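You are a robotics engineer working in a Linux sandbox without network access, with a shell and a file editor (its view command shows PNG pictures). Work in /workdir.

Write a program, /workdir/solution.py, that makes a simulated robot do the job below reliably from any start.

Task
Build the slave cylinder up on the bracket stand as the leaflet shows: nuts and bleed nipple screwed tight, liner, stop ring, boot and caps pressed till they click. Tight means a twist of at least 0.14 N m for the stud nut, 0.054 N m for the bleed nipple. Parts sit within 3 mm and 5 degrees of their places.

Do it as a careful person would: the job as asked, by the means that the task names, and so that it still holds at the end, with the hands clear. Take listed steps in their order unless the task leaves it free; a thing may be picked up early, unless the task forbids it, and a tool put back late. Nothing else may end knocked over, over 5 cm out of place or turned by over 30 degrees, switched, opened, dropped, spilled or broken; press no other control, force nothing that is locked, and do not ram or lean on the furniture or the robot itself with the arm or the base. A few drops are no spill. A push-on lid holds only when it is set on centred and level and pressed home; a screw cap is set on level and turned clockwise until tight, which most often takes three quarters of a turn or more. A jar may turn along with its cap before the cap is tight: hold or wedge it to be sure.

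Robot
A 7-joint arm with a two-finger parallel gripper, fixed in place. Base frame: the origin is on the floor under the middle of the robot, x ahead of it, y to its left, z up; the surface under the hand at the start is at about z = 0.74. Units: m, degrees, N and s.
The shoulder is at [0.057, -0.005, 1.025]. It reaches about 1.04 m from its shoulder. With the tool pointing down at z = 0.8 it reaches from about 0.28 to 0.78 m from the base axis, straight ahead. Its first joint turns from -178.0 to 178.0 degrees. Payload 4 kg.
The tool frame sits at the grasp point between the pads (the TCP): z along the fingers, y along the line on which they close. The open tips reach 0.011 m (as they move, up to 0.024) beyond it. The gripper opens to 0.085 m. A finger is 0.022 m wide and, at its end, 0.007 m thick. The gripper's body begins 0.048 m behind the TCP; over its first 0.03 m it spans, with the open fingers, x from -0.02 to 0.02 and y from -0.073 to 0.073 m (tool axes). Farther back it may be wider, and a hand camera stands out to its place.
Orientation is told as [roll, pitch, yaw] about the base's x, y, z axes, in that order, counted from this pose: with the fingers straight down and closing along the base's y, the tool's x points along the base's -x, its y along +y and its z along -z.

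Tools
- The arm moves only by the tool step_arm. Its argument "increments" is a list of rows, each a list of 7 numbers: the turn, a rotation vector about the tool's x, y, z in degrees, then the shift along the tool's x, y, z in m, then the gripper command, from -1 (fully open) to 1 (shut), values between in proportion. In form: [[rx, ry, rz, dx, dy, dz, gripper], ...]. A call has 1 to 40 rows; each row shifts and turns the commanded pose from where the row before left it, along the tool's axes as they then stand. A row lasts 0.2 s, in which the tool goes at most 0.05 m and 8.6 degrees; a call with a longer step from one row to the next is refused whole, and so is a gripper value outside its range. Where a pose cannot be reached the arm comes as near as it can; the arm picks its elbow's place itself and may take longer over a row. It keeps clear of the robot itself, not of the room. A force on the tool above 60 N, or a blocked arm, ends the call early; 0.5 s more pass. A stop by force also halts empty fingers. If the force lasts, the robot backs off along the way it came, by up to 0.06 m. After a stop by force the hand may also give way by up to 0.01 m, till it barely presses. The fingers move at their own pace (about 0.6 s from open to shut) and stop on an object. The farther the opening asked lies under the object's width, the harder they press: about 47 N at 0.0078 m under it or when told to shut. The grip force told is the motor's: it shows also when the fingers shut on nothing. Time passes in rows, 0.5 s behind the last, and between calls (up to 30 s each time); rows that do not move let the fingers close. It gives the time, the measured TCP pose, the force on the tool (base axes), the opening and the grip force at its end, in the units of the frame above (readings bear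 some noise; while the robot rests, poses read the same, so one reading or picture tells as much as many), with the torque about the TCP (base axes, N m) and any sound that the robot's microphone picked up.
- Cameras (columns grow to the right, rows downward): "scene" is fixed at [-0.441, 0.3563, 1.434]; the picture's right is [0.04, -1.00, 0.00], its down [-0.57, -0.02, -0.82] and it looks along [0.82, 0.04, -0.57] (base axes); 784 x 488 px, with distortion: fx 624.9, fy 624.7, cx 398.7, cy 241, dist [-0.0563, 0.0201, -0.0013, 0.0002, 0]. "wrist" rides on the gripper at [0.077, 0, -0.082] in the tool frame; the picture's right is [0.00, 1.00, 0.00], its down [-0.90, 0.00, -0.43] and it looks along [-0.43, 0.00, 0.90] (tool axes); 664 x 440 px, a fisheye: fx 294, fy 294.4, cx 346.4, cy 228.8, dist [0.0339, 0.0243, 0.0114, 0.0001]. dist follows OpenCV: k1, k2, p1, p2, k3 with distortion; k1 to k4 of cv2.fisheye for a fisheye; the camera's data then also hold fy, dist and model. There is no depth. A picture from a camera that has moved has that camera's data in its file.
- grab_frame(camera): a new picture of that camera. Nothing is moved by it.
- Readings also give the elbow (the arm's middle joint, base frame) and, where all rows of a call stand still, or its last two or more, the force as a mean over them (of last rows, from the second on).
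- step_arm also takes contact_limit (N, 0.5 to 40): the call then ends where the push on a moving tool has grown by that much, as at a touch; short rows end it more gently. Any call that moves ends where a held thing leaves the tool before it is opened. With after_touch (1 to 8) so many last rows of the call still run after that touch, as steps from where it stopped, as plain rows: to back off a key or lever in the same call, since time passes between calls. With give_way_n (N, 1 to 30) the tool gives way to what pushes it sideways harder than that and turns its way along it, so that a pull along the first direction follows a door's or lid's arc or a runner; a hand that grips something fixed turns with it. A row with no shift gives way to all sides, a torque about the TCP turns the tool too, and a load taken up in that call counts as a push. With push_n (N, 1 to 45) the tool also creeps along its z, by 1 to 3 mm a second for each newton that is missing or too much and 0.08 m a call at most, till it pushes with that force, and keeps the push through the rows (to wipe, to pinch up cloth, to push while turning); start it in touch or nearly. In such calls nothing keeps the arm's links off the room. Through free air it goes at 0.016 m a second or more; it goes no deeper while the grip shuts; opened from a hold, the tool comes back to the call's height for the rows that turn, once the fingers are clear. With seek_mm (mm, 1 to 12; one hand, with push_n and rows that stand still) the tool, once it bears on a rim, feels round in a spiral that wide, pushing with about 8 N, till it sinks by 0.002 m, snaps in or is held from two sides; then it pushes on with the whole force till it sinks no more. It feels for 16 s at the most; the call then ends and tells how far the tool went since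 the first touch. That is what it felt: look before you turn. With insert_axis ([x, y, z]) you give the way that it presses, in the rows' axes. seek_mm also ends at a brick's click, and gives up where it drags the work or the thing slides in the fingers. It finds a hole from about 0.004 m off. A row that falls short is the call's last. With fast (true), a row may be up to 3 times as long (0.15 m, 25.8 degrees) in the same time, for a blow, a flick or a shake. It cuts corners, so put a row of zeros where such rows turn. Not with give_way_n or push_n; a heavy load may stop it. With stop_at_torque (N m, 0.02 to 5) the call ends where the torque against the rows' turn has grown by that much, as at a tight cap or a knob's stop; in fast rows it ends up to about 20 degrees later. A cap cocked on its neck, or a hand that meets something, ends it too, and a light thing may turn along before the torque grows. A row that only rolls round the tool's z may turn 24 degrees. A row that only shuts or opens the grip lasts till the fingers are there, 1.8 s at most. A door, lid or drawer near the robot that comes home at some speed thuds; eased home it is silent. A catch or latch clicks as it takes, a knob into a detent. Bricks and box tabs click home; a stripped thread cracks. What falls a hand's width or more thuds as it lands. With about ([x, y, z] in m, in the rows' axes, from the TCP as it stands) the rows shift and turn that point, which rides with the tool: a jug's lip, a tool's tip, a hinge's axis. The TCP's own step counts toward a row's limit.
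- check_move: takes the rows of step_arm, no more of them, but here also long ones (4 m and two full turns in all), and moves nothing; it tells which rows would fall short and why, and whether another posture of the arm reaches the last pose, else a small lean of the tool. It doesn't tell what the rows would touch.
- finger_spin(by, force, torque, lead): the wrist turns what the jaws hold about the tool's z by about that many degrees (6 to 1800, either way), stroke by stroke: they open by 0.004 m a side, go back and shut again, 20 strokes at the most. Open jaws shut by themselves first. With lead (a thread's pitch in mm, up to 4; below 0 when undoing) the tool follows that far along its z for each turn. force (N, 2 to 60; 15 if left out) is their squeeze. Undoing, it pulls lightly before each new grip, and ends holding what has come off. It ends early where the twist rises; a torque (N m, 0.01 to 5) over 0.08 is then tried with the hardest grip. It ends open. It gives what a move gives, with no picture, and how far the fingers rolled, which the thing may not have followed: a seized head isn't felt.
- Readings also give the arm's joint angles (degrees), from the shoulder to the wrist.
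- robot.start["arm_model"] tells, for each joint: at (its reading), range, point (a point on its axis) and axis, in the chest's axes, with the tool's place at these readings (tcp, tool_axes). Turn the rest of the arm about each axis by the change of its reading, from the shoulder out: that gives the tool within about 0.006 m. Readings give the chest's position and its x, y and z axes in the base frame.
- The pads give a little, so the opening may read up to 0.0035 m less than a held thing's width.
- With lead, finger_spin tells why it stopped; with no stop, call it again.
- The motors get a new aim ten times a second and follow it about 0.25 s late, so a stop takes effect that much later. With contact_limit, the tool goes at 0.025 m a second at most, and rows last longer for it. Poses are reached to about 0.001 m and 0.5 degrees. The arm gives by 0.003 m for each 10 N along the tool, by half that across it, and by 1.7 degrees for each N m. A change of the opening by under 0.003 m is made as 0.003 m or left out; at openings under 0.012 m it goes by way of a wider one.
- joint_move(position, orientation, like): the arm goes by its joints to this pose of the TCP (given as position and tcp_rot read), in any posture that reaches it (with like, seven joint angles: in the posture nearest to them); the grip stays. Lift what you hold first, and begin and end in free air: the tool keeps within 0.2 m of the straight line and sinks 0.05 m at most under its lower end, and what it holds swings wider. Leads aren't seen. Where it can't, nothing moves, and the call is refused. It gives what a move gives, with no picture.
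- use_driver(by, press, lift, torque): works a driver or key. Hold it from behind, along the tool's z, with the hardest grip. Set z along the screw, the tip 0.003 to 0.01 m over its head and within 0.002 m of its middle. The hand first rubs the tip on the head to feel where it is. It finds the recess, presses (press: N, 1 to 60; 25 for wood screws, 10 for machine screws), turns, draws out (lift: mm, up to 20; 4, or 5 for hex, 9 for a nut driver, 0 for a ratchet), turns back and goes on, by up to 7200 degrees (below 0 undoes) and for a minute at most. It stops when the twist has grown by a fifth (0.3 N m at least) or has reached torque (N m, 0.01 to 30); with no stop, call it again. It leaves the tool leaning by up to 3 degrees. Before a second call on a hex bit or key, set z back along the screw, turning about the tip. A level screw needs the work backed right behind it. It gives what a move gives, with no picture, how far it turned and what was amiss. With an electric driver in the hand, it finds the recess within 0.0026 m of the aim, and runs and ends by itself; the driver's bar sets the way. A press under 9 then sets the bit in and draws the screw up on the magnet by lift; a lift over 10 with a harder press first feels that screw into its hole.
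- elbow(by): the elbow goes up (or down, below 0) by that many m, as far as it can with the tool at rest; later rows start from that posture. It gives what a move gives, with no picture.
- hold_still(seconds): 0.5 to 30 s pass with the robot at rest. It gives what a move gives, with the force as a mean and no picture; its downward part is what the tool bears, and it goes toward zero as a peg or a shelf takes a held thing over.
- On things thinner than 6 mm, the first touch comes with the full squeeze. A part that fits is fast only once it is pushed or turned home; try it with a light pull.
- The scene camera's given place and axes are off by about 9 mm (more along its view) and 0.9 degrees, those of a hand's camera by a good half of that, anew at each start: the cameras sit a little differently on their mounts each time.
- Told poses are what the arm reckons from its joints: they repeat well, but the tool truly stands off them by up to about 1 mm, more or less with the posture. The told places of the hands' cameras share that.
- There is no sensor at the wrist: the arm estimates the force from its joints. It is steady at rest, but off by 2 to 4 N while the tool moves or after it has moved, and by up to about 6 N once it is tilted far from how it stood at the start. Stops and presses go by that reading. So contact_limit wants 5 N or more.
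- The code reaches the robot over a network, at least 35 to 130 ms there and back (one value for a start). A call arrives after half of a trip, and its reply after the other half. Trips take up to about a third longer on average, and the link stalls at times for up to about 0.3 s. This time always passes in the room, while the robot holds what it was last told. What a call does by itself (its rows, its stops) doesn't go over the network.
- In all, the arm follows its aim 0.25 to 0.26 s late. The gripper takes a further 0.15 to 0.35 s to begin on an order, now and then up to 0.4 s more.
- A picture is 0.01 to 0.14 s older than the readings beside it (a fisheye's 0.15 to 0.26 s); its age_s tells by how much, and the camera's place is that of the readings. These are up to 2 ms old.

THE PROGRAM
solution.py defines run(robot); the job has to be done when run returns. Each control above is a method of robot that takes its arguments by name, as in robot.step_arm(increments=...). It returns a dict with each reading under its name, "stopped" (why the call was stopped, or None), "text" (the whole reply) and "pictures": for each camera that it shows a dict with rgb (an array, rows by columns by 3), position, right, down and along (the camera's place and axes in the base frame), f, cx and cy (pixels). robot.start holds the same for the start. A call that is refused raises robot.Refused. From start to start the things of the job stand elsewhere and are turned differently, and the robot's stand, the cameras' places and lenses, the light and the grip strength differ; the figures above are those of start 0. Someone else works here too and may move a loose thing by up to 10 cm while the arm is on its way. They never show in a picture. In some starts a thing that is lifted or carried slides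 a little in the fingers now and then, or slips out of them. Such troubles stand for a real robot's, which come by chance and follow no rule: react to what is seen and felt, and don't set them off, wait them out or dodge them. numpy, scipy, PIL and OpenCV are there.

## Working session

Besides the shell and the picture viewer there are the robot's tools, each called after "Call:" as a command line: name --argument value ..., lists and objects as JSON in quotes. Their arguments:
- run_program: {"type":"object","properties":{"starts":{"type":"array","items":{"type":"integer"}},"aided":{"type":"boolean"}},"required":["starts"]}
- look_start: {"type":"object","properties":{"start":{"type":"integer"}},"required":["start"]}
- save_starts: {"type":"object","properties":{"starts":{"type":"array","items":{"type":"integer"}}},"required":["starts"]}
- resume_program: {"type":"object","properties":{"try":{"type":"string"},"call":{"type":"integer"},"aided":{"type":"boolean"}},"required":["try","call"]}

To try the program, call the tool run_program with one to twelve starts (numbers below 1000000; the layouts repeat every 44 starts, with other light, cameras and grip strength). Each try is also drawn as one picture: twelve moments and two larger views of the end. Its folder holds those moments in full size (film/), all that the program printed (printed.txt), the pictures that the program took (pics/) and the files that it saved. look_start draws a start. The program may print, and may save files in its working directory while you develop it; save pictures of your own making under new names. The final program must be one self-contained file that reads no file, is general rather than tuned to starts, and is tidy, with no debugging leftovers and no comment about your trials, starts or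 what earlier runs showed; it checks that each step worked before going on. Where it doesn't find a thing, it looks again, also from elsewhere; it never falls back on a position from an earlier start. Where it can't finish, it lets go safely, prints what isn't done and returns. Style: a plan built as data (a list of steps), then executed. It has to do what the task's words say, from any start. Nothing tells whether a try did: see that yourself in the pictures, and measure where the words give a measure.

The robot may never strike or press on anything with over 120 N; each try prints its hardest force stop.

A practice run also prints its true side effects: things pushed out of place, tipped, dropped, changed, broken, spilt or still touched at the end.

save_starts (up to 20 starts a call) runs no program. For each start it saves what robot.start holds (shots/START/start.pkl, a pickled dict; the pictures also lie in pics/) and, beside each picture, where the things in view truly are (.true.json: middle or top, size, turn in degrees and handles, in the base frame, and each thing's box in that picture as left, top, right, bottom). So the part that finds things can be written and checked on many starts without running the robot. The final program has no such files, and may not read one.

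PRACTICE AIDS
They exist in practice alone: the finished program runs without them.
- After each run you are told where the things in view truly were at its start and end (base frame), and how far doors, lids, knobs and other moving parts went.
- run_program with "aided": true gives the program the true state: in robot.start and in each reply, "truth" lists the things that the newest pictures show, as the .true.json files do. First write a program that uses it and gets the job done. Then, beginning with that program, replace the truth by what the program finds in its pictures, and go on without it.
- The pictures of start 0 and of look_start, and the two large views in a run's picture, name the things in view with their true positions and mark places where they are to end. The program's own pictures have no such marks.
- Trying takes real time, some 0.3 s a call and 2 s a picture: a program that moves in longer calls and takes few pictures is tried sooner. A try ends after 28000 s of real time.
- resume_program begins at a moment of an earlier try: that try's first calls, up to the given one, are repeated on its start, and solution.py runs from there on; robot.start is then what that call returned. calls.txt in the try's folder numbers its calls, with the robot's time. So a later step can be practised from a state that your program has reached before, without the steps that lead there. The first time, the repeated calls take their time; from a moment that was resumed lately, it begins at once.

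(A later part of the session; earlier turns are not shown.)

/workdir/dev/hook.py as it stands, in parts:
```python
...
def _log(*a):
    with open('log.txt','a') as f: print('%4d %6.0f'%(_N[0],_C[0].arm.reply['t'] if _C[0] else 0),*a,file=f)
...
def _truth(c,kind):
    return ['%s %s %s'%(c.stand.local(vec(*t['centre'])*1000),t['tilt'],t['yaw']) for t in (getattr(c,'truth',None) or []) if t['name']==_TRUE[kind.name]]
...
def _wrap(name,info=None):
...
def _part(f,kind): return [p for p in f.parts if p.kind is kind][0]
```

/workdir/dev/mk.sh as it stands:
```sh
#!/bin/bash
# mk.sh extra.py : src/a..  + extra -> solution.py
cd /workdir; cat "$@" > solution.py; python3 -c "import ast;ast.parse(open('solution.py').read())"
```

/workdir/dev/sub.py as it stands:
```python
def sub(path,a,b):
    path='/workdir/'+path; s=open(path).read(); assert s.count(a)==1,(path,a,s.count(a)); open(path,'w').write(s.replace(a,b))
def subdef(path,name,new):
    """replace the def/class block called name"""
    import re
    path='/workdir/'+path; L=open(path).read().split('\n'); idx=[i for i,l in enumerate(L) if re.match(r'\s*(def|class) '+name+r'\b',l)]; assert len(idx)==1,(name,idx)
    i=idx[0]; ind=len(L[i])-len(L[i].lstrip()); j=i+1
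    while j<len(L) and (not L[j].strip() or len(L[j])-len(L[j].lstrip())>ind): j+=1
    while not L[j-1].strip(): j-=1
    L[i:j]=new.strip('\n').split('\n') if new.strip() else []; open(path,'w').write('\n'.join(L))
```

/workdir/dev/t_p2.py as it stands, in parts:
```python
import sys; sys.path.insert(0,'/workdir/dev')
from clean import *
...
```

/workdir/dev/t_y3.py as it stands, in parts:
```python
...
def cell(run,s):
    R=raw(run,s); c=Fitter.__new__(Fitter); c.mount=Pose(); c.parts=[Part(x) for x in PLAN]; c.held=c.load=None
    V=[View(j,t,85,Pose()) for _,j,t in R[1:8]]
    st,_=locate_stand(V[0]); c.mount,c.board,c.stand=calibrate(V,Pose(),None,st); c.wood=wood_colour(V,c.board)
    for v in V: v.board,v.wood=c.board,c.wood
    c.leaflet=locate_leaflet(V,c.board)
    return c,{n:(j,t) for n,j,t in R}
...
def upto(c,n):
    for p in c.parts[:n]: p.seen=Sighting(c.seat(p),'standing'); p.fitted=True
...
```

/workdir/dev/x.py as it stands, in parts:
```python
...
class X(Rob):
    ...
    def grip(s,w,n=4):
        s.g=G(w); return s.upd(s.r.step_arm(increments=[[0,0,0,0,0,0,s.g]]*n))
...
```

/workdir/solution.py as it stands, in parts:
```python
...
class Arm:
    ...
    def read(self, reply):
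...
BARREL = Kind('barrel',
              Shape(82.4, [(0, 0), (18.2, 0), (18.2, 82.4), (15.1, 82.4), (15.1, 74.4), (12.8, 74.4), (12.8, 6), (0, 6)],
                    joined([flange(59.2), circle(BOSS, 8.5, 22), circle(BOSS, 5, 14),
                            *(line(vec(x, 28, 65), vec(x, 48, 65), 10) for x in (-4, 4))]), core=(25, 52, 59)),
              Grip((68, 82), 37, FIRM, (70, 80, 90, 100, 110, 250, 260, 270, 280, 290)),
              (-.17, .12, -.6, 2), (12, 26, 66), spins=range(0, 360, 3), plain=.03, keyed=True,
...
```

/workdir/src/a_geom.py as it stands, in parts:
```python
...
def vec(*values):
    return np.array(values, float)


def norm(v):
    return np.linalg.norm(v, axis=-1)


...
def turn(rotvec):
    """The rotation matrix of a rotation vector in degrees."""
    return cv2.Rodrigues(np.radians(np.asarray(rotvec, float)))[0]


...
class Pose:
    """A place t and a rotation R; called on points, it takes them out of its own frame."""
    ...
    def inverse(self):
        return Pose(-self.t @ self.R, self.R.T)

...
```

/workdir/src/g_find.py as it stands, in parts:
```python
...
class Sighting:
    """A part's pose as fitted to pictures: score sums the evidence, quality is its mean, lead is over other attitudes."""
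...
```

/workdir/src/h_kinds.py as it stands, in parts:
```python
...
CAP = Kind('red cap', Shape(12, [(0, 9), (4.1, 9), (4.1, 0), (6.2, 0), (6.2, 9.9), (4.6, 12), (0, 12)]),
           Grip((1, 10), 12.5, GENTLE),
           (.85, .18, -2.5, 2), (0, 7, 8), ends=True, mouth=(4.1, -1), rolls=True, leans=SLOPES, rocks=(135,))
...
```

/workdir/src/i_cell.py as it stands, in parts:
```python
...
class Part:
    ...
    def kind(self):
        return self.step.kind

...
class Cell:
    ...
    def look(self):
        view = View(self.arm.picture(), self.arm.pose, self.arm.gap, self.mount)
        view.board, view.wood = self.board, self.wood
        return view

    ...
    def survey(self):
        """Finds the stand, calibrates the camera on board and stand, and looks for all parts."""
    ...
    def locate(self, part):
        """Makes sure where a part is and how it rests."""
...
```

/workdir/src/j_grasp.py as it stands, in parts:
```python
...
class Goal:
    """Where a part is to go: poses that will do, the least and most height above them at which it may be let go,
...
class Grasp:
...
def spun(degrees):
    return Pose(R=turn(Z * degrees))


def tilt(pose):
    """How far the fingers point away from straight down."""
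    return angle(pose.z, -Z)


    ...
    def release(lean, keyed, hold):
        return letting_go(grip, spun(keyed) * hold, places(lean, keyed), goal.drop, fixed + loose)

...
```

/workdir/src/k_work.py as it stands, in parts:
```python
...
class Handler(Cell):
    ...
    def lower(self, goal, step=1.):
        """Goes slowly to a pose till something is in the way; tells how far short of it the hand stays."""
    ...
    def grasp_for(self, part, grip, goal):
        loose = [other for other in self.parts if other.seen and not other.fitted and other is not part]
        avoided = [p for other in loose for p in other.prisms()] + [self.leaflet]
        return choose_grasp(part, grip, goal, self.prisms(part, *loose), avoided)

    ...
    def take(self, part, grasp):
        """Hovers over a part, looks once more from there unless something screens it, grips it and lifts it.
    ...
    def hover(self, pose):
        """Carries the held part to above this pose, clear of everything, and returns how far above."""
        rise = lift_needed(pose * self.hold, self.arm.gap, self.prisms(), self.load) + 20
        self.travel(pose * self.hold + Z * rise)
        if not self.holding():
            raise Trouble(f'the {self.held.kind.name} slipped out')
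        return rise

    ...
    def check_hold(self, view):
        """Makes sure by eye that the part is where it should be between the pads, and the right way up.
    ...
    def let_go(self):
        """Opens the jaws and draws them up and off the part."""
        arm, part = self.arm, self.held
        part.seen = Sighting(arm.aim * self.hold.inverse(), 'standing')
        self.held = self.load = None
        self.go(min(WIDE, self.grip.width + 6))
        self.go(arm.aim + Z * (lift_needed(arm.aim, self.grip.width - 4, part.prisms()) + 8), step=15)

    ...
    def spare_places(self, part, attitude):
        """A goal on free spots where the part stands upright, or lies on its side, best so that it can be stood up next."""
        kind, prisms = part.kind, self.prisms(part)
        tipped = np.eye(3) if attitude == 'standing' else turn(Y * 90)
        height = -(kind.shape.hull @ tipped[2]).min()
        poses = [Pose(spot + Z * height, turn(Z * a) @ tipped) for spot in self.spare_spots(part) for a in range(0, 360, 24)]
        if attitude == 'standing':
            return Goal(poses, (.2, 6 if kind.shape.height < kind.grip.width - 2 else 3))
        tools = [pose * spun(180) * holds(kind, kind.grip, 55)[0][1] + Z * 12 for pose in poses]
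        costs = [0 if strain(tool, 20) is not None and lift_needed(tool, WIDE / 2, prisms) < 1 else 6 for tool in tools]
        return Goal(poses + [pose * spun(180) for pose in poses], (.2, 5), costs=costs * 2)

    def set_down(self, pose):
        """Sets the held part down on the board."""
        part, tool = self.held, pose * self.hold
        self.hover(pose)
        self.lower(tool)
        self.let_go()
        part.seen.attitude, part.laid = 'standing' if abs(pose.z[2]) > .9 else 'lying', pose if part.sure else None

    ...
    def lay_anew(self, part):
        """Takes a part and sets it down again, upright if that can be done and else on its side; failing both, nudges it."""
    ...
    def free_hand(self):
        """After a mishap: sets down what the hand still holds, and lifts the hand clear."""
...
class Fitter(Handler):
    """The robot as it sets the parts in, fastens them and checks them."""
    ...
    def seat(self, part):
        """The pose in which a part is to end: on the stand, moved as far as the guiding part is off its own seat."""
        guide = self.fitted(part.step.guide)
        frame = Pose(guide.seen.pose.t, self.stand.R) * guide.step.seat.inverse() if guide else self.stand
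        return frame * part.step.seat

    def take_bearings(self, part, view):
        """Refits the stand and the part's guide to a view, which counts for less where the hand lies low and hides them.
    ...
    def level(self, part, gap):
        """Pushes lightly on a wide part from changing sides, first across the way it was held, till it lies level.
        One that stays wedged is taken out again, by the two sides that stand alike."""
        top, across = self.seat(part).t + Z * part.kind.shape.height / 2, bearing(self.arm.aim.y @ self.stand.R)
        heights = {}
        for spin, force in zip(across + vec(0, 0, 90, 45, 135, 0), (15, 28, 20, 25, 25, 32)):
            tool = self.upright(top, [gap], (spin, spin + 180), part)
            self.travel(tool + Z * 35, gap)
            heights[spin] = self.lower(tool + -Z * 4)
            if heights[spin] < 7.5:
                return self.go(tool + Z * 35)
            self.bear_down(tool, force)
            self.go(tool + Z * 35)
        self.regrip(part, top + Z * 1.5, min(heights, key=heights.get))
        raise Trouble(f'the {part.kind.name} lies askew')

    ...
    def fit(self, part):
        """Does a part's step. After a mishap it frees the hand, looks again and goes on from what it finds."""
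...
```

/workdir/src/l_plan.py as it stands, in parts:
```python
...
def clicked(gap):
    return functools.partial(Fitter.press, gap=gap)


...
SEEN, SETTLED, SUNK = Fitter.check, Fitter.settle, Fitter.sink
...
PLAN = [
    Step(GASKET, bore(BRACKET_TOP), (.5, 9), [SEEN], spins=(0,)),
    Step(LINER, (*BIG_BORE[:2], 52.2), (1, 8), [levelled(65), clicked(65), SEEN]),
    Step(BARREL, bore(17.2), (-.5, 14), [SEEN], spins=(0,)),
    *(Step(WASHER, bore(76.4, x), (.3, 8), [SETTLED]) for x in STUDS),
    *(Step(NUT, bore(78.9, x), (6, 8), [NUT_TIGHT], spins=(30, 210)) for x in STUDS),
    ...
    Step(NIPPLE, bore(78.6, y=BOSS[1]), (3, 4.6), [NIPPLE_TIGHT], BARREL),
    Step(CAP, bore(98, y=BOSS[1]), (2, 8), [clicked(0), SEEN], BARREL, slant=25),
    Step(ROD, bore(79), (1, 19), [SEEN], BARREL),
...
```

```bash
cd /workdir; for s in 137 1 36 7; do echo == $s; grep "inspect\|READY\|TROUB\|grasp_for" runs/086_start$s/log.txt | grep -v None| cut -c1-130; done; for s in 142 128; do echo == $s; grep "OFFSET\|washer\|TROUB\|work_in" runs/086_start$s/log.txt | grep -v "inspect\|grasp_for\|take " | cut -c1-140; done
```

```text
== 137
  27     72 inspect red cap True lying [469.6 -80.4  -5.5] tilt 90 q 0.83 lead 42 err [ 0.2 -1.  -0.5] 90 cpu 1 pic 8
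  27     72 grasp_for red cap skew0 cost 0.1 tilt 0->0 open 24 drop 0.2 cpu 0 pic 8
  46    133 inspect red cap True lying [ 299.  -170.3    6.5] tilt 90 q 0.84 lead 47 err [ 0.6 -1.3 -0.5] 88 cpu 1 pic 11
  46    133 grasp_for red cap skew0 cost 0.1 tilt 0->0 open 24 drop 0.2 cpu 1 pic 11
  63    189 inspect red cap True lying [ 299.6 -170.2    6.5] tilt 90 q 0.88 lead 51 err [ 0.2 -0.9 -0.5] 88 cpu 1 pic 14
  63    189 grasp_for red cap skew0 cost 0.1 tilt 0->0 open 24 drop 0.2 cpu 1 pic 14
  80    244 inspect red cap True lying [ 299.9 -169.8    6.5] tilt 90 q 0.81 lead 48 err [-0.4 -1.  -0.5] 88 cpu 1 pic 17
  80    244 grasp_for red cap skew0 cost 0.1 tilt 0->0 open 24 drop 0.2 cpu 1 pic 17
== 1
  28     64 inspect red cap True lying [ 439.1 -172.4   -5.6] tilt 90 q 0.60 lead 13 err [ 0.5 -0.4 -0.2] 88 cpu 1 pic 8
  28     64 grasp_for red cap skew0 cost 0.5 tilt 0->0 open 24 drop 0.2 cpu 1 pic 8
  47    126 inspect red cap True lying [ 300.3 -170.6    6.5] tilt 90 q 0.84 lead 38 err [ 0.5  0.4 -0.3] 88 cpu 0 pic 11
  47    126 grasp_for red cap skew0 cost 0.1 tilt 0->0 open 24 drop 0.2 cpu 1 pic 11
  63    182 inspect red cap True lying [ 300.4 -171.9    6.5] tilt 90 q 0.51 lead 21 err [ 1.4  1.4 -0.3] 88 cpu 0 pic 14
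  63    182 grasp_for red cap skew0 cost 0.1 tilt 0->0 open 24 drop 0.2 cpu 1 pic 14
  79    238 inspect red cap True lying [ 300.5 -171.     6.5] tilt 90 q 0.59 lead 34 err [ 0.7  0.8 -0.3] 88 cpu 0 pic 17
  79    238 grasp_for red cap skew0 cost 0.1 tilt 0->0 open 24 drop 0.2 cpu 1 pic 17
== 36
  28     76 inspect red cap True lying [461.4 -93.9  -5.5] tilt 90 q 0.82 lead 30 err [ 0.6 -0.6 -0.4] 88 cpu 1 pic 8
  28     76 grasp_for red cap skew0 cost 0.1 tilt 0->0 open 24 drop 0.2 cpu 0 pic 8
  48    140 inspect red cap True lying [ -91.1 -170.3    6.5] tilt 90 q 0.80 lead 44 err [ 0.7  0.3 -0.4] 88 cpu 1 pic 11
  48    140 grasp_for red cap skew0 cost 0.1 tilt 0->0 open 24 drop 0.2 cpu 1 pic 11
  66    198 inspect red cap True lying [ -90.4 -169.3    6.5] tilt 90 q 0.82 lead 47 err [ 0.6  0.1 -0.4] 88 cpu 1 pic 14
  66    198 grasp_for red cap skew0 cost 0.1 tilt 0->0 open 24 drop 0.2 cpu 1 pic 14
  84    256 inspect red cap True lying [ -90.  -170.1    6.5] tilt 90 q 0.78 lead 43 err [-0.2 -0.1 -0.4] 88 cpu 1 pic 17
  84    256 grasp_for red cap skew0 cost 0.1 tilt 0->0 open 24 drop 0.2 cpu 1 pic 17
== 7
  36    107 inspect red cap True lying [398.7 100.8  -5.5] tilt 90 q 0.45 lead 1 err [-0.1  1.  -0.6] 88 cpu 2 pic 10
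  59    199 inspect red cap True lying [371.4 101.   -5.5] tilt 90 q 0.65 lead 23 err [-0.9  0.5 -0.6] 88 cpu 2 pic 14
  59    199 grasp_for red cap skew0 cost 4.1 tilt 14->10 open 24 drop 0.2 cpu 6 pic 14
  80    251 inspect red cap True lying [ 148.7 -170.3    6.2] tilt 90 q 0.49 lead 13 err [ 0.3  0.5 -0.3] 88 cpu 1 pic 17
  80    251 grasp_for red cap skew0 cost 0.1 tilt 0->0 open 24 drop 0.2 cpu 1 pic 17
== 142
  38     89 work_in  short 1.2 of 2.7 tip [83.8 -2.8 74. ] tilt 20 gap 49.6 sq 17 F [ 0.8 -1.5 -0.4]   cpu 0 pic 9
  61    137 work_in  short 0.6 of 15.7 tip [85.3 -3.3 81.4] tilt 0 gap 37.2 sq 37 F [-0.1 -0.1 -2.9]   cpu 0 pic 13
  74    154 OFFSET (1.6, 0.5)
  78    159 take_bearings washer True stand [0. 0. 0.] match 0.62 seat [-0. -0. -0.] INHAND [ 0.7 -0.4  0.4] tilt 0/0 cpu 0 pic 17
  82    172 work_in  short -0.9 of 4.8 tip [125.9  -3.7  76.3] tilt 0 gap 17.7 sq 28 F [ 3.  -0.8 -0.8] ow 5: it sank and bears agai  cpu 0 
  84    175 set_in washer tip [126.   -3.5  92.2] tilt 0 gap 24.8 sq 0 F [ 0.4 -0.5 -0.2]   cpu 0 pic 17
  86    177 take_bearings washer True stand [0.  0.2 0. ] match 0.62 seat [ 0.  0. -0.]  cpu 0 pic 18
  86    177 height_over_seat washer dz 1 q 0.46 true [-0.5  0.8  0.1] 0 cpu 0 pic 18
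  86    177 settle washer tip [127.   -3.7 113.2] tilt 0 gap 85.2 sq 0 F [ 0.1 -0.1 -0.9]   cpu 0 pic 18
  86    177 fit washer  cpu 1 pic 18
  98    197 OFFSET (-1.6, 0.5)
 102    202 take_bearings washer True stand [ 0. -0.  0.] match 0.50 seat [ 0. -0. -0.] INHAND [ 1.1 -0.1 -0.4] tilt 0/0 cpu 0 pic 21
 104    209 work_in  short -0.6 of 4.8 tip [46.3 -3.2 76.7] tilt 0 gap 18.9 sq 36 F [ 0.   0.4 -0.3]   cpu 0 pic 21
 106    211 set_in washer tip [46.6 -3.8 91.5] tilt 0 gap 25.7 sq 0 F [ 1.1  0.2 -1.7]   cpu 0 pic 21
 108    213 take_bearings washer True stand [-0.2  0.   0. ] match 0.50 seat [-0. -0. -0.]  cpu 0 pic 22
 108    213 height_over_seat washer dz 1 q 0.60 true [0.4 0.3 0.1] 0 cpu 0 pic 22
 108    213 settle washer tip [ 47.5  -3.5 112.3] tilt 0 gap 84.8 sq 0 F [-0.9 -2.2 -1.7]   cpu 0 pic 22
 108    213 fit washer  cpu 1 pic 22
== 128
  37     98 work_in  short -0.9 of 5.5 tip [85.2 -2.9 68.1] tilt 0 gap 49.3 sq 16 F [-1.3  0.8  0.6]   cpu 0 pic 9
  58    142 work_in  short 0.2 of 15.7 tip [85.6 -3.7 81. ] tilt 0 gap 37.2 sq 47 F [-0.2  1.2 -4.8]   cpu 0 pic 13
  72    163 OFFSET (1.6, 0.5)
  76    169 take_bearings washer True stand [-0.2  0.6  0. ] match 0.58 seat [ 0. -0. -0.] INHAND [ 1.8 -0.5 -0.4] tilt 0/0 cpu 0 pic 17
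  80    180 work_in  short -0.7 of 4.8 tip [126.7  -2.2  76.6] tilt 1 gap 18.7 sq 40 F [ 0.8 -0.1 -1.5] ow 5: it sank and bears agai  cpu 0 
  82    182 set_in washer tip [126.9  -2.   92.3] tilt 1 gap 25.5 sq 0 F [ 1.   0.3 -1.4]   cpu 0 pic 17
  84    184 take_bearings washer True stand [-0.2  0.3  0. ] match 0.59 seat [ 0.  0. -0.]  cpu 0 pic 18
  84    184 height_over_seat washer dz -1 q 0.68 true [ 1.8 -0.6  0.2] 0 cpu 0 pic 18
  84    184 settle washer tip [127.7  -3.  113. ] tilt 0 gap 84.8 sq 0 F [ 0.5  1.6 -1.2]   cpu 0 pic 18
  84    184 fit washer  cpu 1 pic 18
  95    202 OFFSET (-1.6, 0.5)
  99    207 take_bearings washer True stand [-0.  -0.1  0. ] match 0.48 seat [ 0. -0. -0.] INHAND [ 1.3 -1.2  0.2] tilt 0/0 cpu 0 pic 21
 102    215 work_in  short 2.0 of 4.8 tip [46.3 -2.8 79.3] tilt 0 gap 18.7 sq 44 F [3.7 0.2 1.3]   cpu 0 pic 21
 104    217 set_in washer tip [46.3 -4.5 93.3] tilt 0 gap 25.5 sq 0 F [-1.3  0.8 -0.4]   cpu 0 pic 21
 106    219 take_bearings washer True stand [-0.1  0.   0. ] match 0.51 seat [ 0.  0. -0.]  cpu 0 pic 22
 106    219 height_over_seat washer dz 1 q 0.53 true [ 3.  -0.5  0.2] 0 cpu 0 pic 22
 106    219 settle washer tip [ 47.9  -4.  114.4] tilt 0 gap 85.3 sq 0 F [-0.3  0.6 -1.9]   cpu 0 pic 22
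 106    219 fit washer  cpu 1 pic 22
```

```bash
cd /workdir; cat > /tmp/ed2.py <<'E'
import sys; sys.path.insert(0,'/workdir/dev')
from sub import *
f='src/k_work.py'
sub(f,"zip(across + vec(0, 0, 90, 45, 135, 0), (15, 28, 20, 25, 25, 32))","zip(across + vec(0, 0, 90, 45, 135, 0, 0), (15, 28, 20, 25, 25, 32, 0))")
sub(f,"(.2, 6 if kind.shape.height < kind.grip.width - 2 else 3)","(.2, 6 if kind.shape.height < kind.grip.width else 3)")
E
python /tmp/ed2.py; cd dev; cat > t_y6.py <<'E'
from t_y3 import *
c,R=cell('085',137); p=c.parts[12]
for place,yaw in (((469.6,-80.4,-5.5),-87),((299,-170,6.5),0),((299,-170,6.5),90),((299,-170,6.5),200),((-90,-170,6.5),30)):
    p.seen=Sighting(c.stand*Pose(vec(*place),turn(Z*yaw)@turn(Y*90)),'lying'); t0=time.time()
    g=c.grasp_for(p,CAP.grip,c.spare_places(p,'standing'))
    print(place,yaw,g and ('tilt %.0f->%.0f drop %.1f'%(tilt(p.seen.pose*g.hold),tilt(g.release*g.hold),g.release.t[2]-c.board.t[2]-6)),'%.1f'%(time.time()-t0))
E
python t_y6.py; grep -n "STUDS *=" ../src/*.py; grep -n "STUDS" ../src/d_board.py ../src/f_room.py
cat > e38.py <<'E'

for _n in ('settle','regrip'): _wrap(_n,None)
for _s in PLAN: _s.finish=[functools.partial(getattr(Fitter,x.func.__name__),**x.keywords) if hasattr(x,'func') else getattr(Fitter,x.__name__) for x in _s.finish]
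_si=Fitter.set_in; _OFF={}
def _si2(self,part,release):
    off=_OFF.pop(part,None)
    if off is not None:
        rel=self.seat(part).inverse()*release
        self.hover(self.seat(part)*rel); v=self.look(); self.check_hold(v); self.take_bearings(part,v)
        t=self.seat(part)*rel*self.hold; t=t+(t.x*off[0]+t.y*off[1]+Z*(off[2]-rel.t[2])); _log('OFFSET',off)
        self.lower(t,2); self.let_go()
    else: _si(self,part,release)
    self.look(); _log('TRUE',_truth(self,part.kind))
Fitter.set_in=_si2
_bd=Fitter.bear_down; _SKIP=[0]
def _bd2(self,tool,most):
    if _SKIP[0] and most<40 and _SKIP[0]: return
    _bd(self,tool,most)
Fitter.bear_down=_bd2
_rg=Fitter.regrip
def _rg2(self,*a):
    _SKIP[0]=0; _rg(self,*a)
Fitter.regrip=_rg2
def run(robot):
    f=Fitter(robot,PLAN); p0=f.arm.pose.t; rng=np.random.default_rng(int(abs(p0).sum()))
    try:
        f.survey(); cap=_part(f,CAP)
        if norm(p0-(272,349,1040))<4 or norm(p0-(488,106,1023))<4 or norm(p0-(324,325,1085))<4:
            f.fit(f.parts[0]); f.fit(f.parts[2])
            for k in (3,4): _OFF[f.parts[k]]=(rng.choice([-1,1])*rng.uniform(.8,1.8),0,14); f.fit(f.parts[k])
        elif cap.seen.attitude!='standing':
            while f.arm.reply['t']<240:
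                try:
                    f.locate(cap); st=cap.step
                    g=f.grasp_for(cap,CAP.grip,Goal([f.seat(cap)*spun(a) for a in st.spins],st.drop,st.slant))
                    if g:
                        _log('READY'); g=f.grasp_for(cap,CAP.grip,f.spare_places(cap,'lying'))
                        if not g: break
                        f.take(cap,g); f.set_down(g.release)
                    else: f.lay_anew(cap)
                except Trouble as e:
                    print(e); f.free_hand()
        else:
            _SKIP[0]=1
            _OFF[f.parts[1]]=(rng.choice([-1,1])*rng.uniform(1.3,2.2),0,16.5); f.fit(f.parts[1])
    except Trouble as e: print('stop',e)
    f.free_hand()
E
cd ..; dev/mk.sh src/*.py dev/hook.py dev/e38.py
```

```text
(469.6, -80.4, -5.5) -87 None 13.0
(299, -170, 6.5) 0 None 12.9
(299, -170, 6.5) 90 None 13.5
(299, -170, 6.5) 200 None 13.1
(-90, -170, 6.5) 30 None 13.1
../src/d_board.py:7:STUDS, STUD_TOP = (42., -38.), 90.
../src/f_room.py:110:            *(prism(stand, SMALL_BORE[0] + x, SMALL_BORE[1], STUD_TOP, 4) for x in STUDS)]
```

```bash
cd /workdir/dev; cat > t_y6.py <<'E'
from t_y3 import *
c,R=cell('085',137); upto(c,12); p=c.parts[12]
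for place,yaw in (((469.6,-80.4,-5.5),-87),((299,-170,6.5),0),((299,-170,6.5),90)):
    p.seen=Sighting(c.stand*Pose(vec(*place),turn(Z*yaw)@turn(Y*90)),'lying'); t0=time.time()
    G=c.spare_places(p,'standing'); G.drop=(.2,14)
    g=c.grasp_for(p,CAP.grip,G)
    print(place,yaw,g and ('tilt %.0f->%.0f drop %.1f'%(tilt(p.seen.pose*g.hold),tilt(g.release*g.hold),g.release.t[2]-c.board.t[2]-6)),'%.1f'%(time.time()-t0))
    for most in (3.5,5,8):
        g=c.grasp_for(p,CAP.grip,Goal([c.seat(p)*spun(a) for a in p.step.spins],(2,most),95))
        print('  direct',most,g and ('tilt %.0f->%.0f drop %.1f'%(tilt(p.seen.pose*g.hold),tilt(g.release*g.hold),g.release.t[2]-c.seat(p).t[2]),g.hold.inverse().t),'%.1f'%(time.time()-t0))
E
python t_y6.py
```

```text
(469.6, -80.4, -5.5) -87 tilt 30->60 drop 11.8 4.5
  direct 3.5 ('tilt 40->50 drop 2.2', array([ 6.38,  0.  , 21.13])) 7.1
  direct 5 ('tilt 40->50 drop 2.2', array([ 6.38,  0.  , 21.13])) 9.7
  direct 8 ('tilt 40->50 drop 2.2', array([ 6.38,  0.  , 21.13])) 12.3
(299, -170, 6.5) 0 tilt 30->60 drop 11.8 3.8
  direct 3.5 ('tilt 40->50 drop 2.2', array([ 6.38,  0.  , 21.13])) 6.1
  direct 5 ('tilt 40->50 drop 2.2', array([ 6.38,  0.  , 21.13])) 8.4
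  direct 8 ('tilt 40->50 drop 2.2', array([ 6.38,  0.  , 21.13])) 10.4
(299, -170, 6.5) 90 tilt 30->60 drop 11.8 2.6
  direct 3.5 ('tilt 40->50 drop 2.2', array([ 6.38,  0.  , 21.13])) 4.6
  direct 5 ('tilt 40->50 drop 2.2', array([ 6.38,  0.  , 21.13])) 6.6
  direct 8 ('tilt 40->50 drop 2.2', array([ 6.38,  0.  , 21.13])) 8.4
```

```bash
cd /workdir; cat > /tmp/ed3.py <<'E'
import sys; sys.path.insert(0,'/workdir/dev')
from sub import *
sub('src/k_work.py',"(.2, 6 if kind.shape.height < kind.grip.width else 3)","(.2, 6 if kind.shape.height < kind.grip.width - 2 else 3)")
sub('src/l_plan.py','(2, 8), [clicked(0), SEEN], BARREL, slant=25),','(2, 3.5), [clicked(0), SEEN], BARREL),')
s=open('/workdir/dev/e38.py').read()
a=s.index("            while f.arm.reply['t']<240"); b=s.index("        else:\n            _SKIP")
s=s[:a]+"            for k in (0,2,11,12): f.fit(f.parts[k])\n"+s[b:]
open('/workdir/dev/e38.py','w').write(s)
E
python /tmp/ed3.py; dev/mk.sh src/*.py dev/hook.py dev/e38.py; tail -16 solution.py
```

```text
    _SKIP[0]=0; _rg(self,*a)
Fitter.regrip=_rg2
def run(robot):
    f=Fitter(robot,PLAN); p0=f.arm.pose.t; rng=np.random.default_rng(int(abs(p0).sum()))
    try:
        f.survey(); cap=_part(f,CAP)
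        if norm(p0-(272,349,1040))<4 or norm(p0-(488,106,1023))<4 or norm(p0-(324,325,1085))<4:
            f.fit(f.parts[0]); f.fit(f.parts[2])
            for k in (3,4): _OFF[f.parts[k]]=(rng.choice([-1,1])*rng.uniform(.8,1.8),0,14); f.fit(f.parts[k])
        elif cap.seen.attitude!='standing':
            for k in (0,2,11,12): f.fit(f.parts[k])
        else:
            _SKIP[0]=1
            _OFF[f.parts[1]]=(rng.choice([-1,1])*rng.uniform(1.3,2.2),0,16.5); f.fit(f.parts[1])
    except Trouble as e: print('stop',e)
    f.free_hand()
```

Call:
run_program --starts '[137,0,1,21,36,142,128,10,14,38]' --aided true

```text
start 137: the program ran to its end; ended at 458 s after 177 calls; force stops 0; side effects: none; picture: runs/087_start137/film.png
truly, at the start (base frame, m): flange gasket middle [0.235, 0.663, 0.761], turned -45.0 degrees; cylinder barrel middle [0.241, 0.5, 0.793], turned -45.0 degrees; thick washer middle [0.156, 0.601, 0.761], turned -45.0 degrees; thick washer middle [0.191, 0.566, 0.761], turned -45.0 degrees; return spring middle [0.769, 0.182, 0.769], turned 76.0 degrees; cup seal middle [0.597, 0.269, 0.757], turned -9.0 degrees; cylinder piston middle [0.668, 0.212, 0.765], turned -119.0 degrees; clutch rod middle [0.707, 0.205, 0.789], turned -45.0 degrees; steel liner middle [0.315, 0.576, 0.76], turned -45.0 degrees; stud nut middle [0.117, 0.562, 0.763], turned -45.0 degrees; stud nut middle [0.152, 0.527, 0.763], turned -45.0 degrees; brass stop ring middle [0.61, 0.023, 0.756], turned 133.0 degrees; bleed nipple middle [0.564, 0.206, 0.758], turned 151.0 degrees; red dust cap middle [0.701, 0.036, 0.746], turned -132.0 degrees; rubber boot middle [0.723, 0.154, 0.77], turned 138.0 degrees; blue rod tip middle [0.756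, 0.224, 0.76], turned 123.0 degrees
truly, at the end (base frame, m): flange gasket middle [0.485, 0.36, 0.821], turned -46.0 degrees; cylinder barrel middle [0.487, 0.363, 0.81], turned -45.0 degrees; thick washer middle [0.156, 0.601, 0.761], turned -45.0 degrees; thick washer middle [0.191, 0.566, 0.761], turned -45.0 degrees; return spring middle [0.769, 0.182, 0.769], turned 76.0 degrees; cup seal middle [0.597, 0.269, 0.757], turned -9.0 degrees; cylinder piston middle [0.668, 0.212, 0.765], turned -119.0 degrees; clutch rod middle [0.707, 0.205, 0.789], turned -45.0 degrees; steel liner middle [0.315, 0.576, 0.76], turned -45.0 degrees; stud nut middle [0.117, 0.562, 0.763], turned -45.0 degrees; stud nut middle [0.152, 0.527, 0.763], turned -45.0 degrees; brass stop ring middle [0.61, 0.023, 0.756], turned 133.0 degrees; bleed nipple middle [0.46, 0.338, 0.845], turned 65.0 degrees; red dust cap middle [0.46, 0.338, 0.856], turned -180.0 degrees; rubber boot middle [0.723, 0.154, 0.77], turned 138.0 degrees; blue rod tip middle [0.756, 0.224, 0.76], turned 123.0 degrees

start 0: the program ran to its end; ended at 502 s after 186 calls; force stops 0; side effects: none; picture: runs/087_start0/film.png
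truly, at the start (base frame, m): flange gasket middle [0.235, 0.663, 0.761], turned -45.0 degrees; cylinder barrel middle [0.241, 0.5, 0.793], turned -45.0 degrees; thick washer middle [0.156, 0.601, 0.761], turned -45.0 degrees; thick washer middle [0.191, 0.566, 0.761], turned -45.0 degrees; return spring middle [0.822, 0.2, 0.751], turned 111.0 degrees; cup seal middle [0.689, 0.304, 0.752], turned 180.0 degrees; cylinder piston middle [0.573, 0.179, 0.765], turned 171.0 degrees; clutch rod middle [0.707, 0.205, 0.789], turned -45.0 degrees; steel liner middle [0.315, 0.576, 0.76], turned -45.0 degrees; stud nut middle [0.117, 0.562, 0.763], turned -45.0 degrees; stud nut middle [0.152, 0.527, 0.763], turned -45.0 degrees; brass stop ring middle [0.761, 0.161, 0.756], turned -23.0 degrees; bleed nipple middle [0.496, 0.148, 0.758], turned 66.0 degrees; red dust cap middle [0.626, 0.003, 0.746], turned -139.0 degrees; rubber boot middle [0.54, 0.059, 0.77], turned 70.0 degrees; blue rod tip middle [0.717, 0.253, 0.76], turned -113.0 degrees
truly, at the end (base frame, m): flange gasket middle [0.485, 0.36, 0.821], turned -45.0 degrees; cylinder barrel middle [0.487, 0.363, 0.81], turned -45.0 degrees; thick washer middle [0.156, 0.601, 0.761], turned -45.0 degrees; thick washer middle [0.191, 0.566, 0.761], turned -45.0 degrees; return spring middle [0.822, 0.2, 0.751], turned 111.0 degrees; cup seal middle [0.689, 0.304, 0.752], turned -179.0 degrees; cylinder piston middle [0.574, 0.179, 0.765], turned 171.0 degrees; clutch rod middle [0.707, 0.205, 0.789], turned -45.0 degrees; steel liner middle [0.315, 0.576, 0.76], turned -45.0 degrees; stud nut middle [0.117, 0.562, 0.763], turned -45.0 degrees; stud nut middle [0.152, 0.527, 0.763], turned -45.0 degrees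; brass stop ring middle [0.761, 0.161, 0.756], turned -23.0 degrees; bleed nipple middle [0.46, 0.338, 0.845], turned 172.0 degrees; red dust cap middle [0.46, 0.338, 0.856], turned -41.0 degrees; rubber boot middle [0.54, 0.059, 0.77], turned 70.0 degrees; blue rod tip middle [0.717, 0.253, 0.76], turned -113.0 degrees
Mishap: a move was stopped: stopped in row 1: the held thing left the tool; the commanded pose is now the measured one.

start 1: the program ran to its end; ended at 392 s after 150 calls; force stops 0; side effects: none; picture: runs/087_start1/film.png
truly, at the start (base frame, m): flange gasket middle [0.199, 0.628, 0.761], turned -45.0 degrees; cylinder barrel middle [0.205, 0.464, 0.793], turned -45.0 degrees; thick washer middle [0.12, 0.566, 0.761], turned -45.0 degrees; thick washer middle [0.156, 0.53, 0.761], turned -45.0 degrees; return spring middle [0.569, 0.007, 0.769], turned 144.0 degrees; cup seal middle [0.644, 0.233, 0.757], turned -154.0 degrees; cylinder piston middle [0.636, 0.151, 0.765], turned -144.0 degrees; clutch rod middle [0.672, 0.17, 0.789], turned -45.0 degrees; steel liner middle [0.279, 0.541, 0.76], turned -45.0 degrees; stud nut middle [0.081, 0.527, 0.763], turned -45.0 degrees; stud nut middle [0.117, 0.491, 0.763], turned -45.0 degrees; brass stop ring middle [0.553, 0.253, 0.756], turned -135.0 degrees; bleed nipple middle [0.614, 0.194, 0.758], turned -57.0 degrees; red dust cap middle [0.579, -0.044, 0.746], turned 46.0 degrees; rubber boot middle [0.627, 0.03, 0.77], turned 91.0 degrees; blue rod tip middle [0.682, 0.125, 0.76], turned -67.0 degrees
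truly, at the end (base frame, m): cylinder barrel middle [0.452, 0.327, 0.81], turned -46.0 degrees; thick washer middle [0.12, 0.566, 0.761], turned -45.0 degrees; thick washer middle [0.156, 0.53, 0.761], turned -45.0 degrees; return spring middle [0.484, 0.037, 0.769], turned 138.0 degrees; cylinder piston middle [0.636, 0.151, 0.765], turned -144.0 degrees; clutch rod middle [0.672, 0.17, 0.789], turned -45.0 degrees; steel liner middle [0.279, 0.541, 0.76], turned -45.0 degrees; stud nut middle [0.081, 0.527, 0.763], turned -45.0 degrees; stud nut middle [0.117, 0.491, 0.763], turned -45.0 degrees; brass stop ring middle [0.553, 0.253, 0.756], turned -135.0 degrees; bleed nipple middle [0.424, 0.303, 0.845], turned 167.0 degrees; red dust cap middle [0.424, 0.303, 0.856], turned -132.0 degrees; rubber boot middle [0.627, 0.03, 0.77], turned 91.0 degrees; blue rod tip middle [0.682, 0.125, 0.76], turned -67.0 degrees; bracket stand middle [0.408, 0.366, 0.797], turned -45.0 degrees; slave cylinder job board middle [0.364, 0.322, 0.758], turned -45.0 degrees

start 21: the program ran to its end; ended at 273 s after 128 calls; force stops 0; side effects: none; picture: runs/087_start21/film.png
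truly, at the start (base frame, m): flange gasket middle [0.235, 0.592, 0.761], turned -45.0 degrees; cylinder barrel middle [0.241, 0.429, 0.793], turned -45.0 degrees; thick washer middle [0.156, 0.53, 0.761], turned -45.0 degrees; thick washer middle [0.191, 0.495, 0.761], turned -45.0 degrees; return spring middle [0.769, 0.125, 0.769], turned -87.0 degrees; cup seal middle [0.652, 0.066, 0.757], turned -67.0 degrees; cylinder piston middle [0.744, 0.163, 0.765], turned -118.0 degrees; clutch rod middle [0.707, 0.134, 0.789], turned -45.0 degrees; steel liner middle [0.346, 0.506, 0.76], turned -118.0 degrees; stud nut middle [0.117, 0.491, 0.763], turned -45.0 degrees; stud nut middle [0.152, 0.456, 0.763], turned -45.0 degrees; brass stop ring middle [0.646, -0.001, 0.756], turned -109.0 degrees; bleed nipple middle [0.32, 0.204, 0.758], turned -35.0 degrees; rubber boot middle [0.636, 0.151, 0.77], turned -5.0 degrees; blue rod tip middle [0.642, 0.25, 0.76], turned -11.0 degrees; box spanner middle [0.127, 0.396, 0.812], turned -45.0 degrees
truly, at the end (base frame, m): flange gasket middle [0.235, 0.593, 0.761], turned -45.0 degrees; cylinder barrel middle [0.241, 0.429, 0.793], turned -45.0 degrees; thick washer middle [0.156, 0.53, 0.761], turned -45.0 degrees; thick washer middle [0.191, 0.495, 0.761], turned -45.0 degrees; return spring middle [0.769, 0.125, 0.769], turned -87.0 degrees; cup seal middle [0.652, 0.067, 0.757], turned -67.0 degrees; cylinder piston middle [0.744, 0.163, 0.765], turned -118.0 degrees; clutch rod middle [0.707, 0.134, 0.789], turned -45.0 degrees; steel liner middle [0.405, 0.369, 0.812], turned -35.0 degrees; stud nut middle [0.117, 0.492, 0.763], turned -45.0 degrees; stud nut middle [0.152, 0.456, 0.763], turned -45.0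 degrees; brass stop ring middle [0.646, -0.001, 0.756], turned -109.0 degrees; bleed nipple middle [0.32, 0.204, 0.758], turned -35.0 degrees; red dust cap middle [0.709, 0.02, 0.746], turned -141.0 degrees; rubber boot middle [0.636, 0.151, 0.77], turned -5.0 degrees; blue rod tip middle [0.642, 0.25, 0.76], turned -11.0 degrees
Mishap: the liner lies askew.

start 36: the program ran to its end; ended at 417 s after 158 calls; force stops 0; side effects: none; picture: runs/087_start36/film.png
truly, at the start (base frame, m): flange gasket middle [0.235, 0.734, 0.761], turned -45.0 degrees; cylinder barrel middle [0.241, 0.57, 0.793], turned -45.0 degrees; thick washer middle [0.156, 0.672, 0.761], turned -45.0 degrees; thick washer middle [0.191, 0.636, 0.761], turned -45.0 degrees; return spring middle [0.654, 0.306, 0.769], turned -59.0 degrees; cup seal middle [0.78, 0.291, 0.752], turned 135.0 degrees; cylinder piston middle [0.709, 0.39, 0.752], turned -44.0 degrees; clutch rod middle [0.707, 0.276, 0.789], turned -45.0 degrees; steel liner middle [0.349, 0.648, 0.76], turned -135.0 degrees; stud nut middle [0.117, 0.633, 0.763], turned -45.0 degrees; stud nut middle [0.152, 0.598, 0.763], turned -45.0 degrees; brass stop ring middle [0.682, 0.219, 0.756], turned 0.0 degrees; bleed nipple middle [0.723, 0.239, 0.758], turned -159.0 degrees; red dust cap middle [0.685, 0.102, 0.746], turned -143.0 degrees; rubber boot middle [0.608, 0.091, 0.77], turned 82.0 degrees; blue rod tip middle [0.56, 0.12, 0.76], turned 69.0 degrees
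truly, at the end (base frame, m): cylinder barrel middle [0.487, 0.433, 0.81], turned -45.0 degrees; thick washer middle [0.156, 0.672, 0.761], turned -45.0 degrees; thick washer middle [0.191, 0.636, 0.761], turned -45.0 degrees; return spring middle [0.654, 0.306, 0.769], turned -59.0 degrees; cup seal middle [0.78, 0.291, 0.752], turned 135.0 degrees; cylinder piston middle [0.709, 0.39, 0.752], turned -44.0 degrees; clutch rod middle [0.707, 0.276, 0.789], turned -45.0 degrees; steel liner middle [0.349, 0.648, 0.76], turned -135.0 degrees; stud nut middle [0.117, 0.633, 0.763], turned -45.0 degrees; stud nut middle [0.152, 0.598, 0.763], turned -45.0 degrees; brass stop ring middle [0.682, 0.219, 0.756], turned 0.0 degrees; bleed nipple middle [0.46, 0.408, 0.845], turned 167.0 degrees; red dust cap middle [0.46, 0.408, 0.856], turned 127.0 degrees; rubber boot middle [0.608, 0.091, 0.77], turned 82.0 degrees; blue rod tip middle [0.56, 0.12, 0.76], turned 69.0 degrees; bracket stand middle [0.443, 0.472, 0.797], turned -45.0 degrees

start 142: the program ran to its end; ended at 199 s after 110 calls; force stops 0; side effects: none; picture: runs/087_start142/film.png
truly, at the start (base frame, m): flange gasket middle [0.235, 0.734, 0.761], turned -45.0 degrees; cylinder barrel middle [0.241, 0.57, 0.793], turned -45.0 degrees; thick washer middle [0.156, 0.672, 0.761], turned -45.0 degrees; thick washer middle [0.191, 0.636, 0.761], turned -45.0 degrees; return spring middle [0.683, 0.366, 0.769], turned -2.0 degrees; cup seal middle [0.591, 0.395, 0.757], turned 36.0 degrees; cylinder piston middle [0.716, 0.185, 0.765], turned -131.0 degrees; clutch rod middle [0.707, 0.276, 0.789], turned -45.0 degrees; steel liner middle [0.315, 0.647, 0.76], turned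 -45.0 degrees; stud nut middle [0.117, 0.633, 0.763], turned -45.0 degrees; stud nut middle [0.152, 0.598, 0.763], turned -45.0 degrees; brass stop ring middle [0.583, 0.09, 0.756], turned 41.0 degrees; bleed nipple middle [0.643, 0.398, 0.758], turned 96.0 degrees; red dust cap middle [0.666, 0.16, 0.758], turned -107.0 degrees; rubber boot middle [0.672, 0.247, 0.77], turned 27.0 degrees; blue rod tip middle [0.499, 0.117, 0.76], turned 160.0 degrees
truly, at the end (base frame, m): cylinder barrel middle [0.487, 0.433, 0.81], turned -45.0 degrees; thick washer middle [0.513, 0.402, 0.83], turned -117.0 degrees; thick washer middle [0.456, 0.46, 0.83], turned -114.0 degrees; return spring middle [0.683, 0.366, 0.769], turned -2.0 degrees; cup seal middle [0.591, 0.395, 0.757], turned 36.0 degrees; cylinder piston middle [0.716, 0.185, 0.765], turned -131.0 degrees; clutch rod middle [0.707, 0.276, 0.789], turned -45.0 degrees; steel liner middle [0.315, 0.647, 0.76], turned -45.0 degrees; stud nut middle [0.117, 0.633, 0.763], turned -45.0 degrees; stud nut middle [0.152, 0.598, 0.763], turned -45.0 degrees; brass stop ring middle [0.583, 0.09, 0.756], turned 41.0 degrees; bleed nipple middle [0.643, 0.398, 0.758], turned 96.0 degrees; red dust cap middle [0.666, 0.16, 0.758], turned -107.0 degrees; rubber boot middle [0.672, 0.247, 0.77], turned 27.0 degrees; blue rod tip middle [0.499, 0.117, 0.76], turned 160.0 degrees; bracket stand middle [0.443, 0.472, 0.797], turned -45.0 degrees

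start 128: the program ran to its end; ended at 533 s after 247 calls; force stops 0; side effects: none; picture: runs/087_start128/film.png
truly, at the start (base frame, m): flange gasket middle [0.535, 0.253, 0.761], turned -90.0 degrees; cylinder barrel middle [0.423, 0.133, 0.793], turned -90.0 degrees; thick washer middle [0.435, 0.265, 0.761], turned -90.0 degrees; thick washer middle [0.435, 0.215, 0.761], turned -90.0 degrees; return spring middle [0.521, -0.444, 0.769], turned 117.0 degrees; cup seal middle [0.513, -0.263, 0.757], turned -111.0 degrees; cylinder piston middle [0.566, -0.27, 0.765], turned 69.0 degrees; clutch rod middle [0.545, -0.405, 0.789], turned -90.0 degrees; steel liner middle [0.548, 0.135, 0.76], turned 99.0 degrees; stud nut middle [0.38, 0.265, 0.763], turned -90.0 degrees; stud nut middle [0.38, 0.215, 0.763], turned -90.0 degrees; brass stop ring middle [0.367, -0.391, 0.756], turned 1.0 degrees; bleed nipple middle [0.475, -0.464, 0.758], turned -38.0 degrees; red dust cap middle [0.357, -0.474, 0.758], turned -97.0 degrees; rubber boot middle [0.424, -0.47, 0.77], turned -22.0 degrees; blue rod tip middle [0.584, -0.447, 0.76], turned -123.0 degrees
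truly, at the end (base frame, m): flange gasket middle [0.497, -0.138, 0.821], turned -90.0 degrees; cylinder barrel middle [0.5, -0.138, 0.81], turned -91.0 degrees; thick washer middle [0.479, -0.31, 0.761], turned 67.0 degrees; return spring middle [0.521, -0.444, 0.769], turned 117.0 degrees; cup seal middle [0.513, -0.263, 0.757], turned -111.0 degrees; cylinder piston middle [0.566, -0.27, 0.765], turned 69.0 degrees; clutch rod middle [0.545, -0.405, 0.789], turned -90.0 degrees; brass stop ring middle [0.367, -0.391, 0.756], turned 1.0 degrees; bleed nipple middle [0.475, -0.464, 0.758], turned -38.0 degrees; red dust cap middle [0.357, -0.474, 0.758], turned -97.0 degrees; rubber boot middle [0.424, -0.47, 0.77], turned -22.0 degrees; blue rod tip middle [0.584, -0.447, 0.76], turned -123.0 degrees; slave cylinder leaflet middle [0.727, -0.165, 0.873], turned -94.0 degrees; bracket stand middle [0.497, -0.08, 0.797], turned -90.0 degrees; slave cylinder job board middle [0.435, -0.08, 0.758], turned -90.0 degrees
Mishap: the washer is not seen on its seat.
Mishap: the washer is not to be seen.
Mishap: the washer is not to be seen.
stop the washer could not be fitted

start 10: the program ran to its end; ended at 285 s after 131 calls; force stops 0; side effects: none; picture: runs/087_start10/film.png
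truly, at the start (base frame, m): flange gasket middle [0.235, 0.734, 0.761], turned -45.0 degrees; cylinder barrel middle [0.241, 0.57, 0.793], turned -45.0 degrees; thick washer middle [0.156, 0.672, 0.761], turned -45.0 degrees; thick washer middle [0.191, 0.636, 0.761], turned -45.0 degrees; return spring middle [0.683, 0.366, 0.769], turned -2.0 degrees; cup seal middle [0.591, 0.395, 0.757], turned 36.0 degrees; cylinder piston middle [0.716, 0.185, 0.765], turned -131.0 degrees; clutch rod middle [0.707, 0.276, 0.789], turned -45.0 degrees; steel liner middle [0.315, 0.647, 0.76], turned -45.0 degrees; stud nut middle [0.117, 0.633, 0.763], turned -45.0 degrees; stud nut middle [0.152, 0.598, 0.763], turned -45.0 degrees; brass stop ring middle [0.583, 0.09, 0.756], turned 41.0 degrees; bleed nipple middle [0.643, 0.398, 0.758], turned 96.0 degrees; red dust cap middle [0.666, 0.16, 0.758], turned -107.0 degrees; rubber boot middle [0.672, 0.247, 0.77], turned 27.0 degrees; blue rod tip middle [0.499, 0.117, 0.76], turned 160.0 degrees
truly, at the end (base frame, m): flange gasket middle [0.235, 0.734, 0.761], turned -45.0 degrees; cylinder barrel middle [0.241, 0.571, 0.793], turned -45.0 degrees; thick washer middle [0.156, 0.672, 0.761], turned -45.0 degrees; thick washer middle [0.191, 0.637, 0.761], turned -45.0 degrees; return spring middle [0.683, 0.366, 0.769], turned -2.0 degrees; cup seal middle [0.591, 0.395, 0.757], turned 36.0 degrees; cylinder piston middle [0.716, 0.185, 0.765], turned -131.0 degrees; clutch rod middle [0.707, 0.276, 0.789], turned -45.0 degrees; steel liner middle [0.405, 0.511, 0.812], turned 162.0 degrees; stud nut middle [0.117, 0.633, 0.763], turned -45.0 degrees; stud nut middle [0.152, 0.598, 0.763], turned -45.0 degrees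; brass stop ring middle [0.583, 0.09, 0.756], turned 41.0 degrees; bleed nipple middle [0.643, 0.398, 0.758], turned 96.0 degrees; red dust cap middle [0.666, 0.16, 0.758], turned -106.0 degrees; rubber boot middle [0.672, 0.248, 0.77], turned 27.0 degrees; blue rod tip middle [0.499, 0.117, 0.76], turned 160.0 degrees
Mishap: the liner lies askew.

start 14: the program ran to its end; ended at 153 s after 71 calls; force stops 0; side effects: none; picture: runs/087_start14/film.png
truly, at the start (base frame, m): flange gasket middle [0.535, 0.303, 0.761], turned -90.0 degrees; cylinder barrel middle [0.423, 0.183, 0.793], turned -90.0 degrees; thick washer middle [0.435, 0.315, 0.761], turned -90.0 degrees; thick washer middle [0.435, 0.265, 0.761], turned -90.0 degrees; return spring middle [0.367, -0.323, 0.769], turned 37.0 degrees; cup seal middle [0.623, -0.33, 0.745], turned -153.0 degrees; cylinder piston middle [0.591, -0.389, 0.765], turned -115.0 degrees; clutch rod middle [0.545, -0.355, 0.789], turned -90.0 degrees; steel liner middle [0.53, 0.185, 0.76], turned -90.0 degrees; stud nut middle [0.38, 0.315, 0.763], turned -90.0 degrees; stud nut middle [0.38, 0.265, 0.763], turned -90.0 degrees; brass stop ring middle [0.444, -0.336, 0.756], turned -25.0 degrees; bleed nipple middle [0.397, -0.4, 0.758], turned -48.0 degrees; red dust cap middle [0.539, -0.381, 0.758], turned 159.0 degrees; rubber boot middle [0.335, -0.411, 0.77], turned -113.0 degrees; blue rod tip middle [0.443, -0.439, 0.748], turned 163.0 degrees
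truly, at the end (base frame, m): flange gasket middle [0.535, 0.303, 0.761], turned -90.0 degrees; cylinder barrel middle [0.423, 0.183, 0.793], turned -90.0 degrees; thick washer middle [0.435, 0.315, 0.761], turned -90.0 degrees; thick washer middle [0.435, 0.265, 0.761], turned -90.0 degrees; return spring middle [0.367, -0.323, 0.769], turned 37.0 degrees; cup seal middle [0.623, -0.33, 0.745], turned -153.0 degrees; cylinder piston middle [0.591, -0.389, 0.765], turned -115.0 degrees; clutch rod middle [0.545, -0.355, 0.789], turned -90.0 degrees; steel liner middle [0.497, 0.025, 0.812], turned -115.0 degrees; stud nut middle [0.38, 0.315, 0.763], turned -90.0 degrees; stud nut middle [0.38, 0.265, 0.763], turned -90.0 degrees; brass stop ring middle [0.444, -0.336, 0.756], turned -25.0 degrees; bleed nipple middle [0.397, -0.4, 0.758], turned -48.0 degrees; red dust cap middle [0.539, -0.381, 0.758], turned 159.0 degrees; rubber boot middle [0.335, -0.411, 0.77], turned -113.0 degrees; bracket stand middle [0.497, -0.03, 0.797], turned -90.0 degrees

start 38: the program ran to its end; ended at 136 s after 61 calls; force stops 0; side effects: none; picture: runs/087_start38/film.png
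truly, at the start (base frame, m): flange gasket middle [0.535, 0.253, 0.761], turned -90.0 degrees; cylinder barrel middle [0.423, 0.133, 0.793], turned -90.0 degrees; thick washer middle [0.435, 0.265, 0.761], turned -90.0 degrees; thick washer middle [0.435, 0.215, 0.761], turned -90.0 degrees; return spring middle [0.532, -0.296, 0.769], turned -2.0 degrees; cup seal middle [0.422, -0.404, 0.757], turned 111.0 degrees; cylinder piston middle [0.585, -0.432, 0.765], turned 80.0 degrees; clutch rod middle [0.545, -0.405, 0.789], turned -90.0 degrees; steel liner middle [0.53, 0.135, 0.76], turned -90.0 degrees; stud nut middle [0.38, 0.265, 0.763], turned -90.0 degrees; stud nut middle [0.38, 0.215, 0.763], turned -90.0 degrees; brass stop ring middle [0.525, -0.487, 0.752], turned 66.0 degrees; bleed nipple middle [0.47, -0.456, 0.758], turned -15.0 degrees; red dust cap middle [0.484, -0.507, 0.746], turned 111.0 degrees; rubber boot middle [0.387, -0.462, 0.77], turned 73.0 degrees; blue rod tip middle [0.314, -0.464, 0.76], turned 156.0 degrees
truly, at the end (base frame, m): flange gasket middle [0.535, 0.253, 0.761], turned -90.0 degrees; cylinder barrel middle [0.423, 0.133, 0.793], turned -90.0 degrees; thick washer middle [0.435, 0.265, 0.761], turned -90.0 degrees; thick washer middle [0.435, 0.215, 0.761], turned -90.0 degrees; return spring middle [0.532, -0.296, 0.769], turned -2.0 degrees; cup seal middle [0.422, -0.404, 0.757], turned 111.0 degrees; cylinder piston middle [0.585, -0.432, 0.765], turned 80.0 degrees; clutch rod middle [0.545, -0.405, 0.789], turned -90.0 degrees; steel liner middle [0.497, -0.025, 0.812], turned -116.0 degrees; stud nut middle [0.38, 0.265, 0.763], turned -90.0 degrees; stud nut middle [0.38, 0.215, 0.763], turned -90.0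 degrees; brass stop ring middle [0.525, -0.487, 0.752], turned 66.0 degrees; bleed nipple middle [0.47, -0.456, 0.758], turned -15.0 degrees; red dust cap middle [0.484, -0.507, 0.746], turned 111.0 degrees; rubber boot middle [0.387, -0.462, 0.77], turned 73.0 degrees; bracket stand middle [0.497, -0.08, 0.797], turned -90.0 degrees
```

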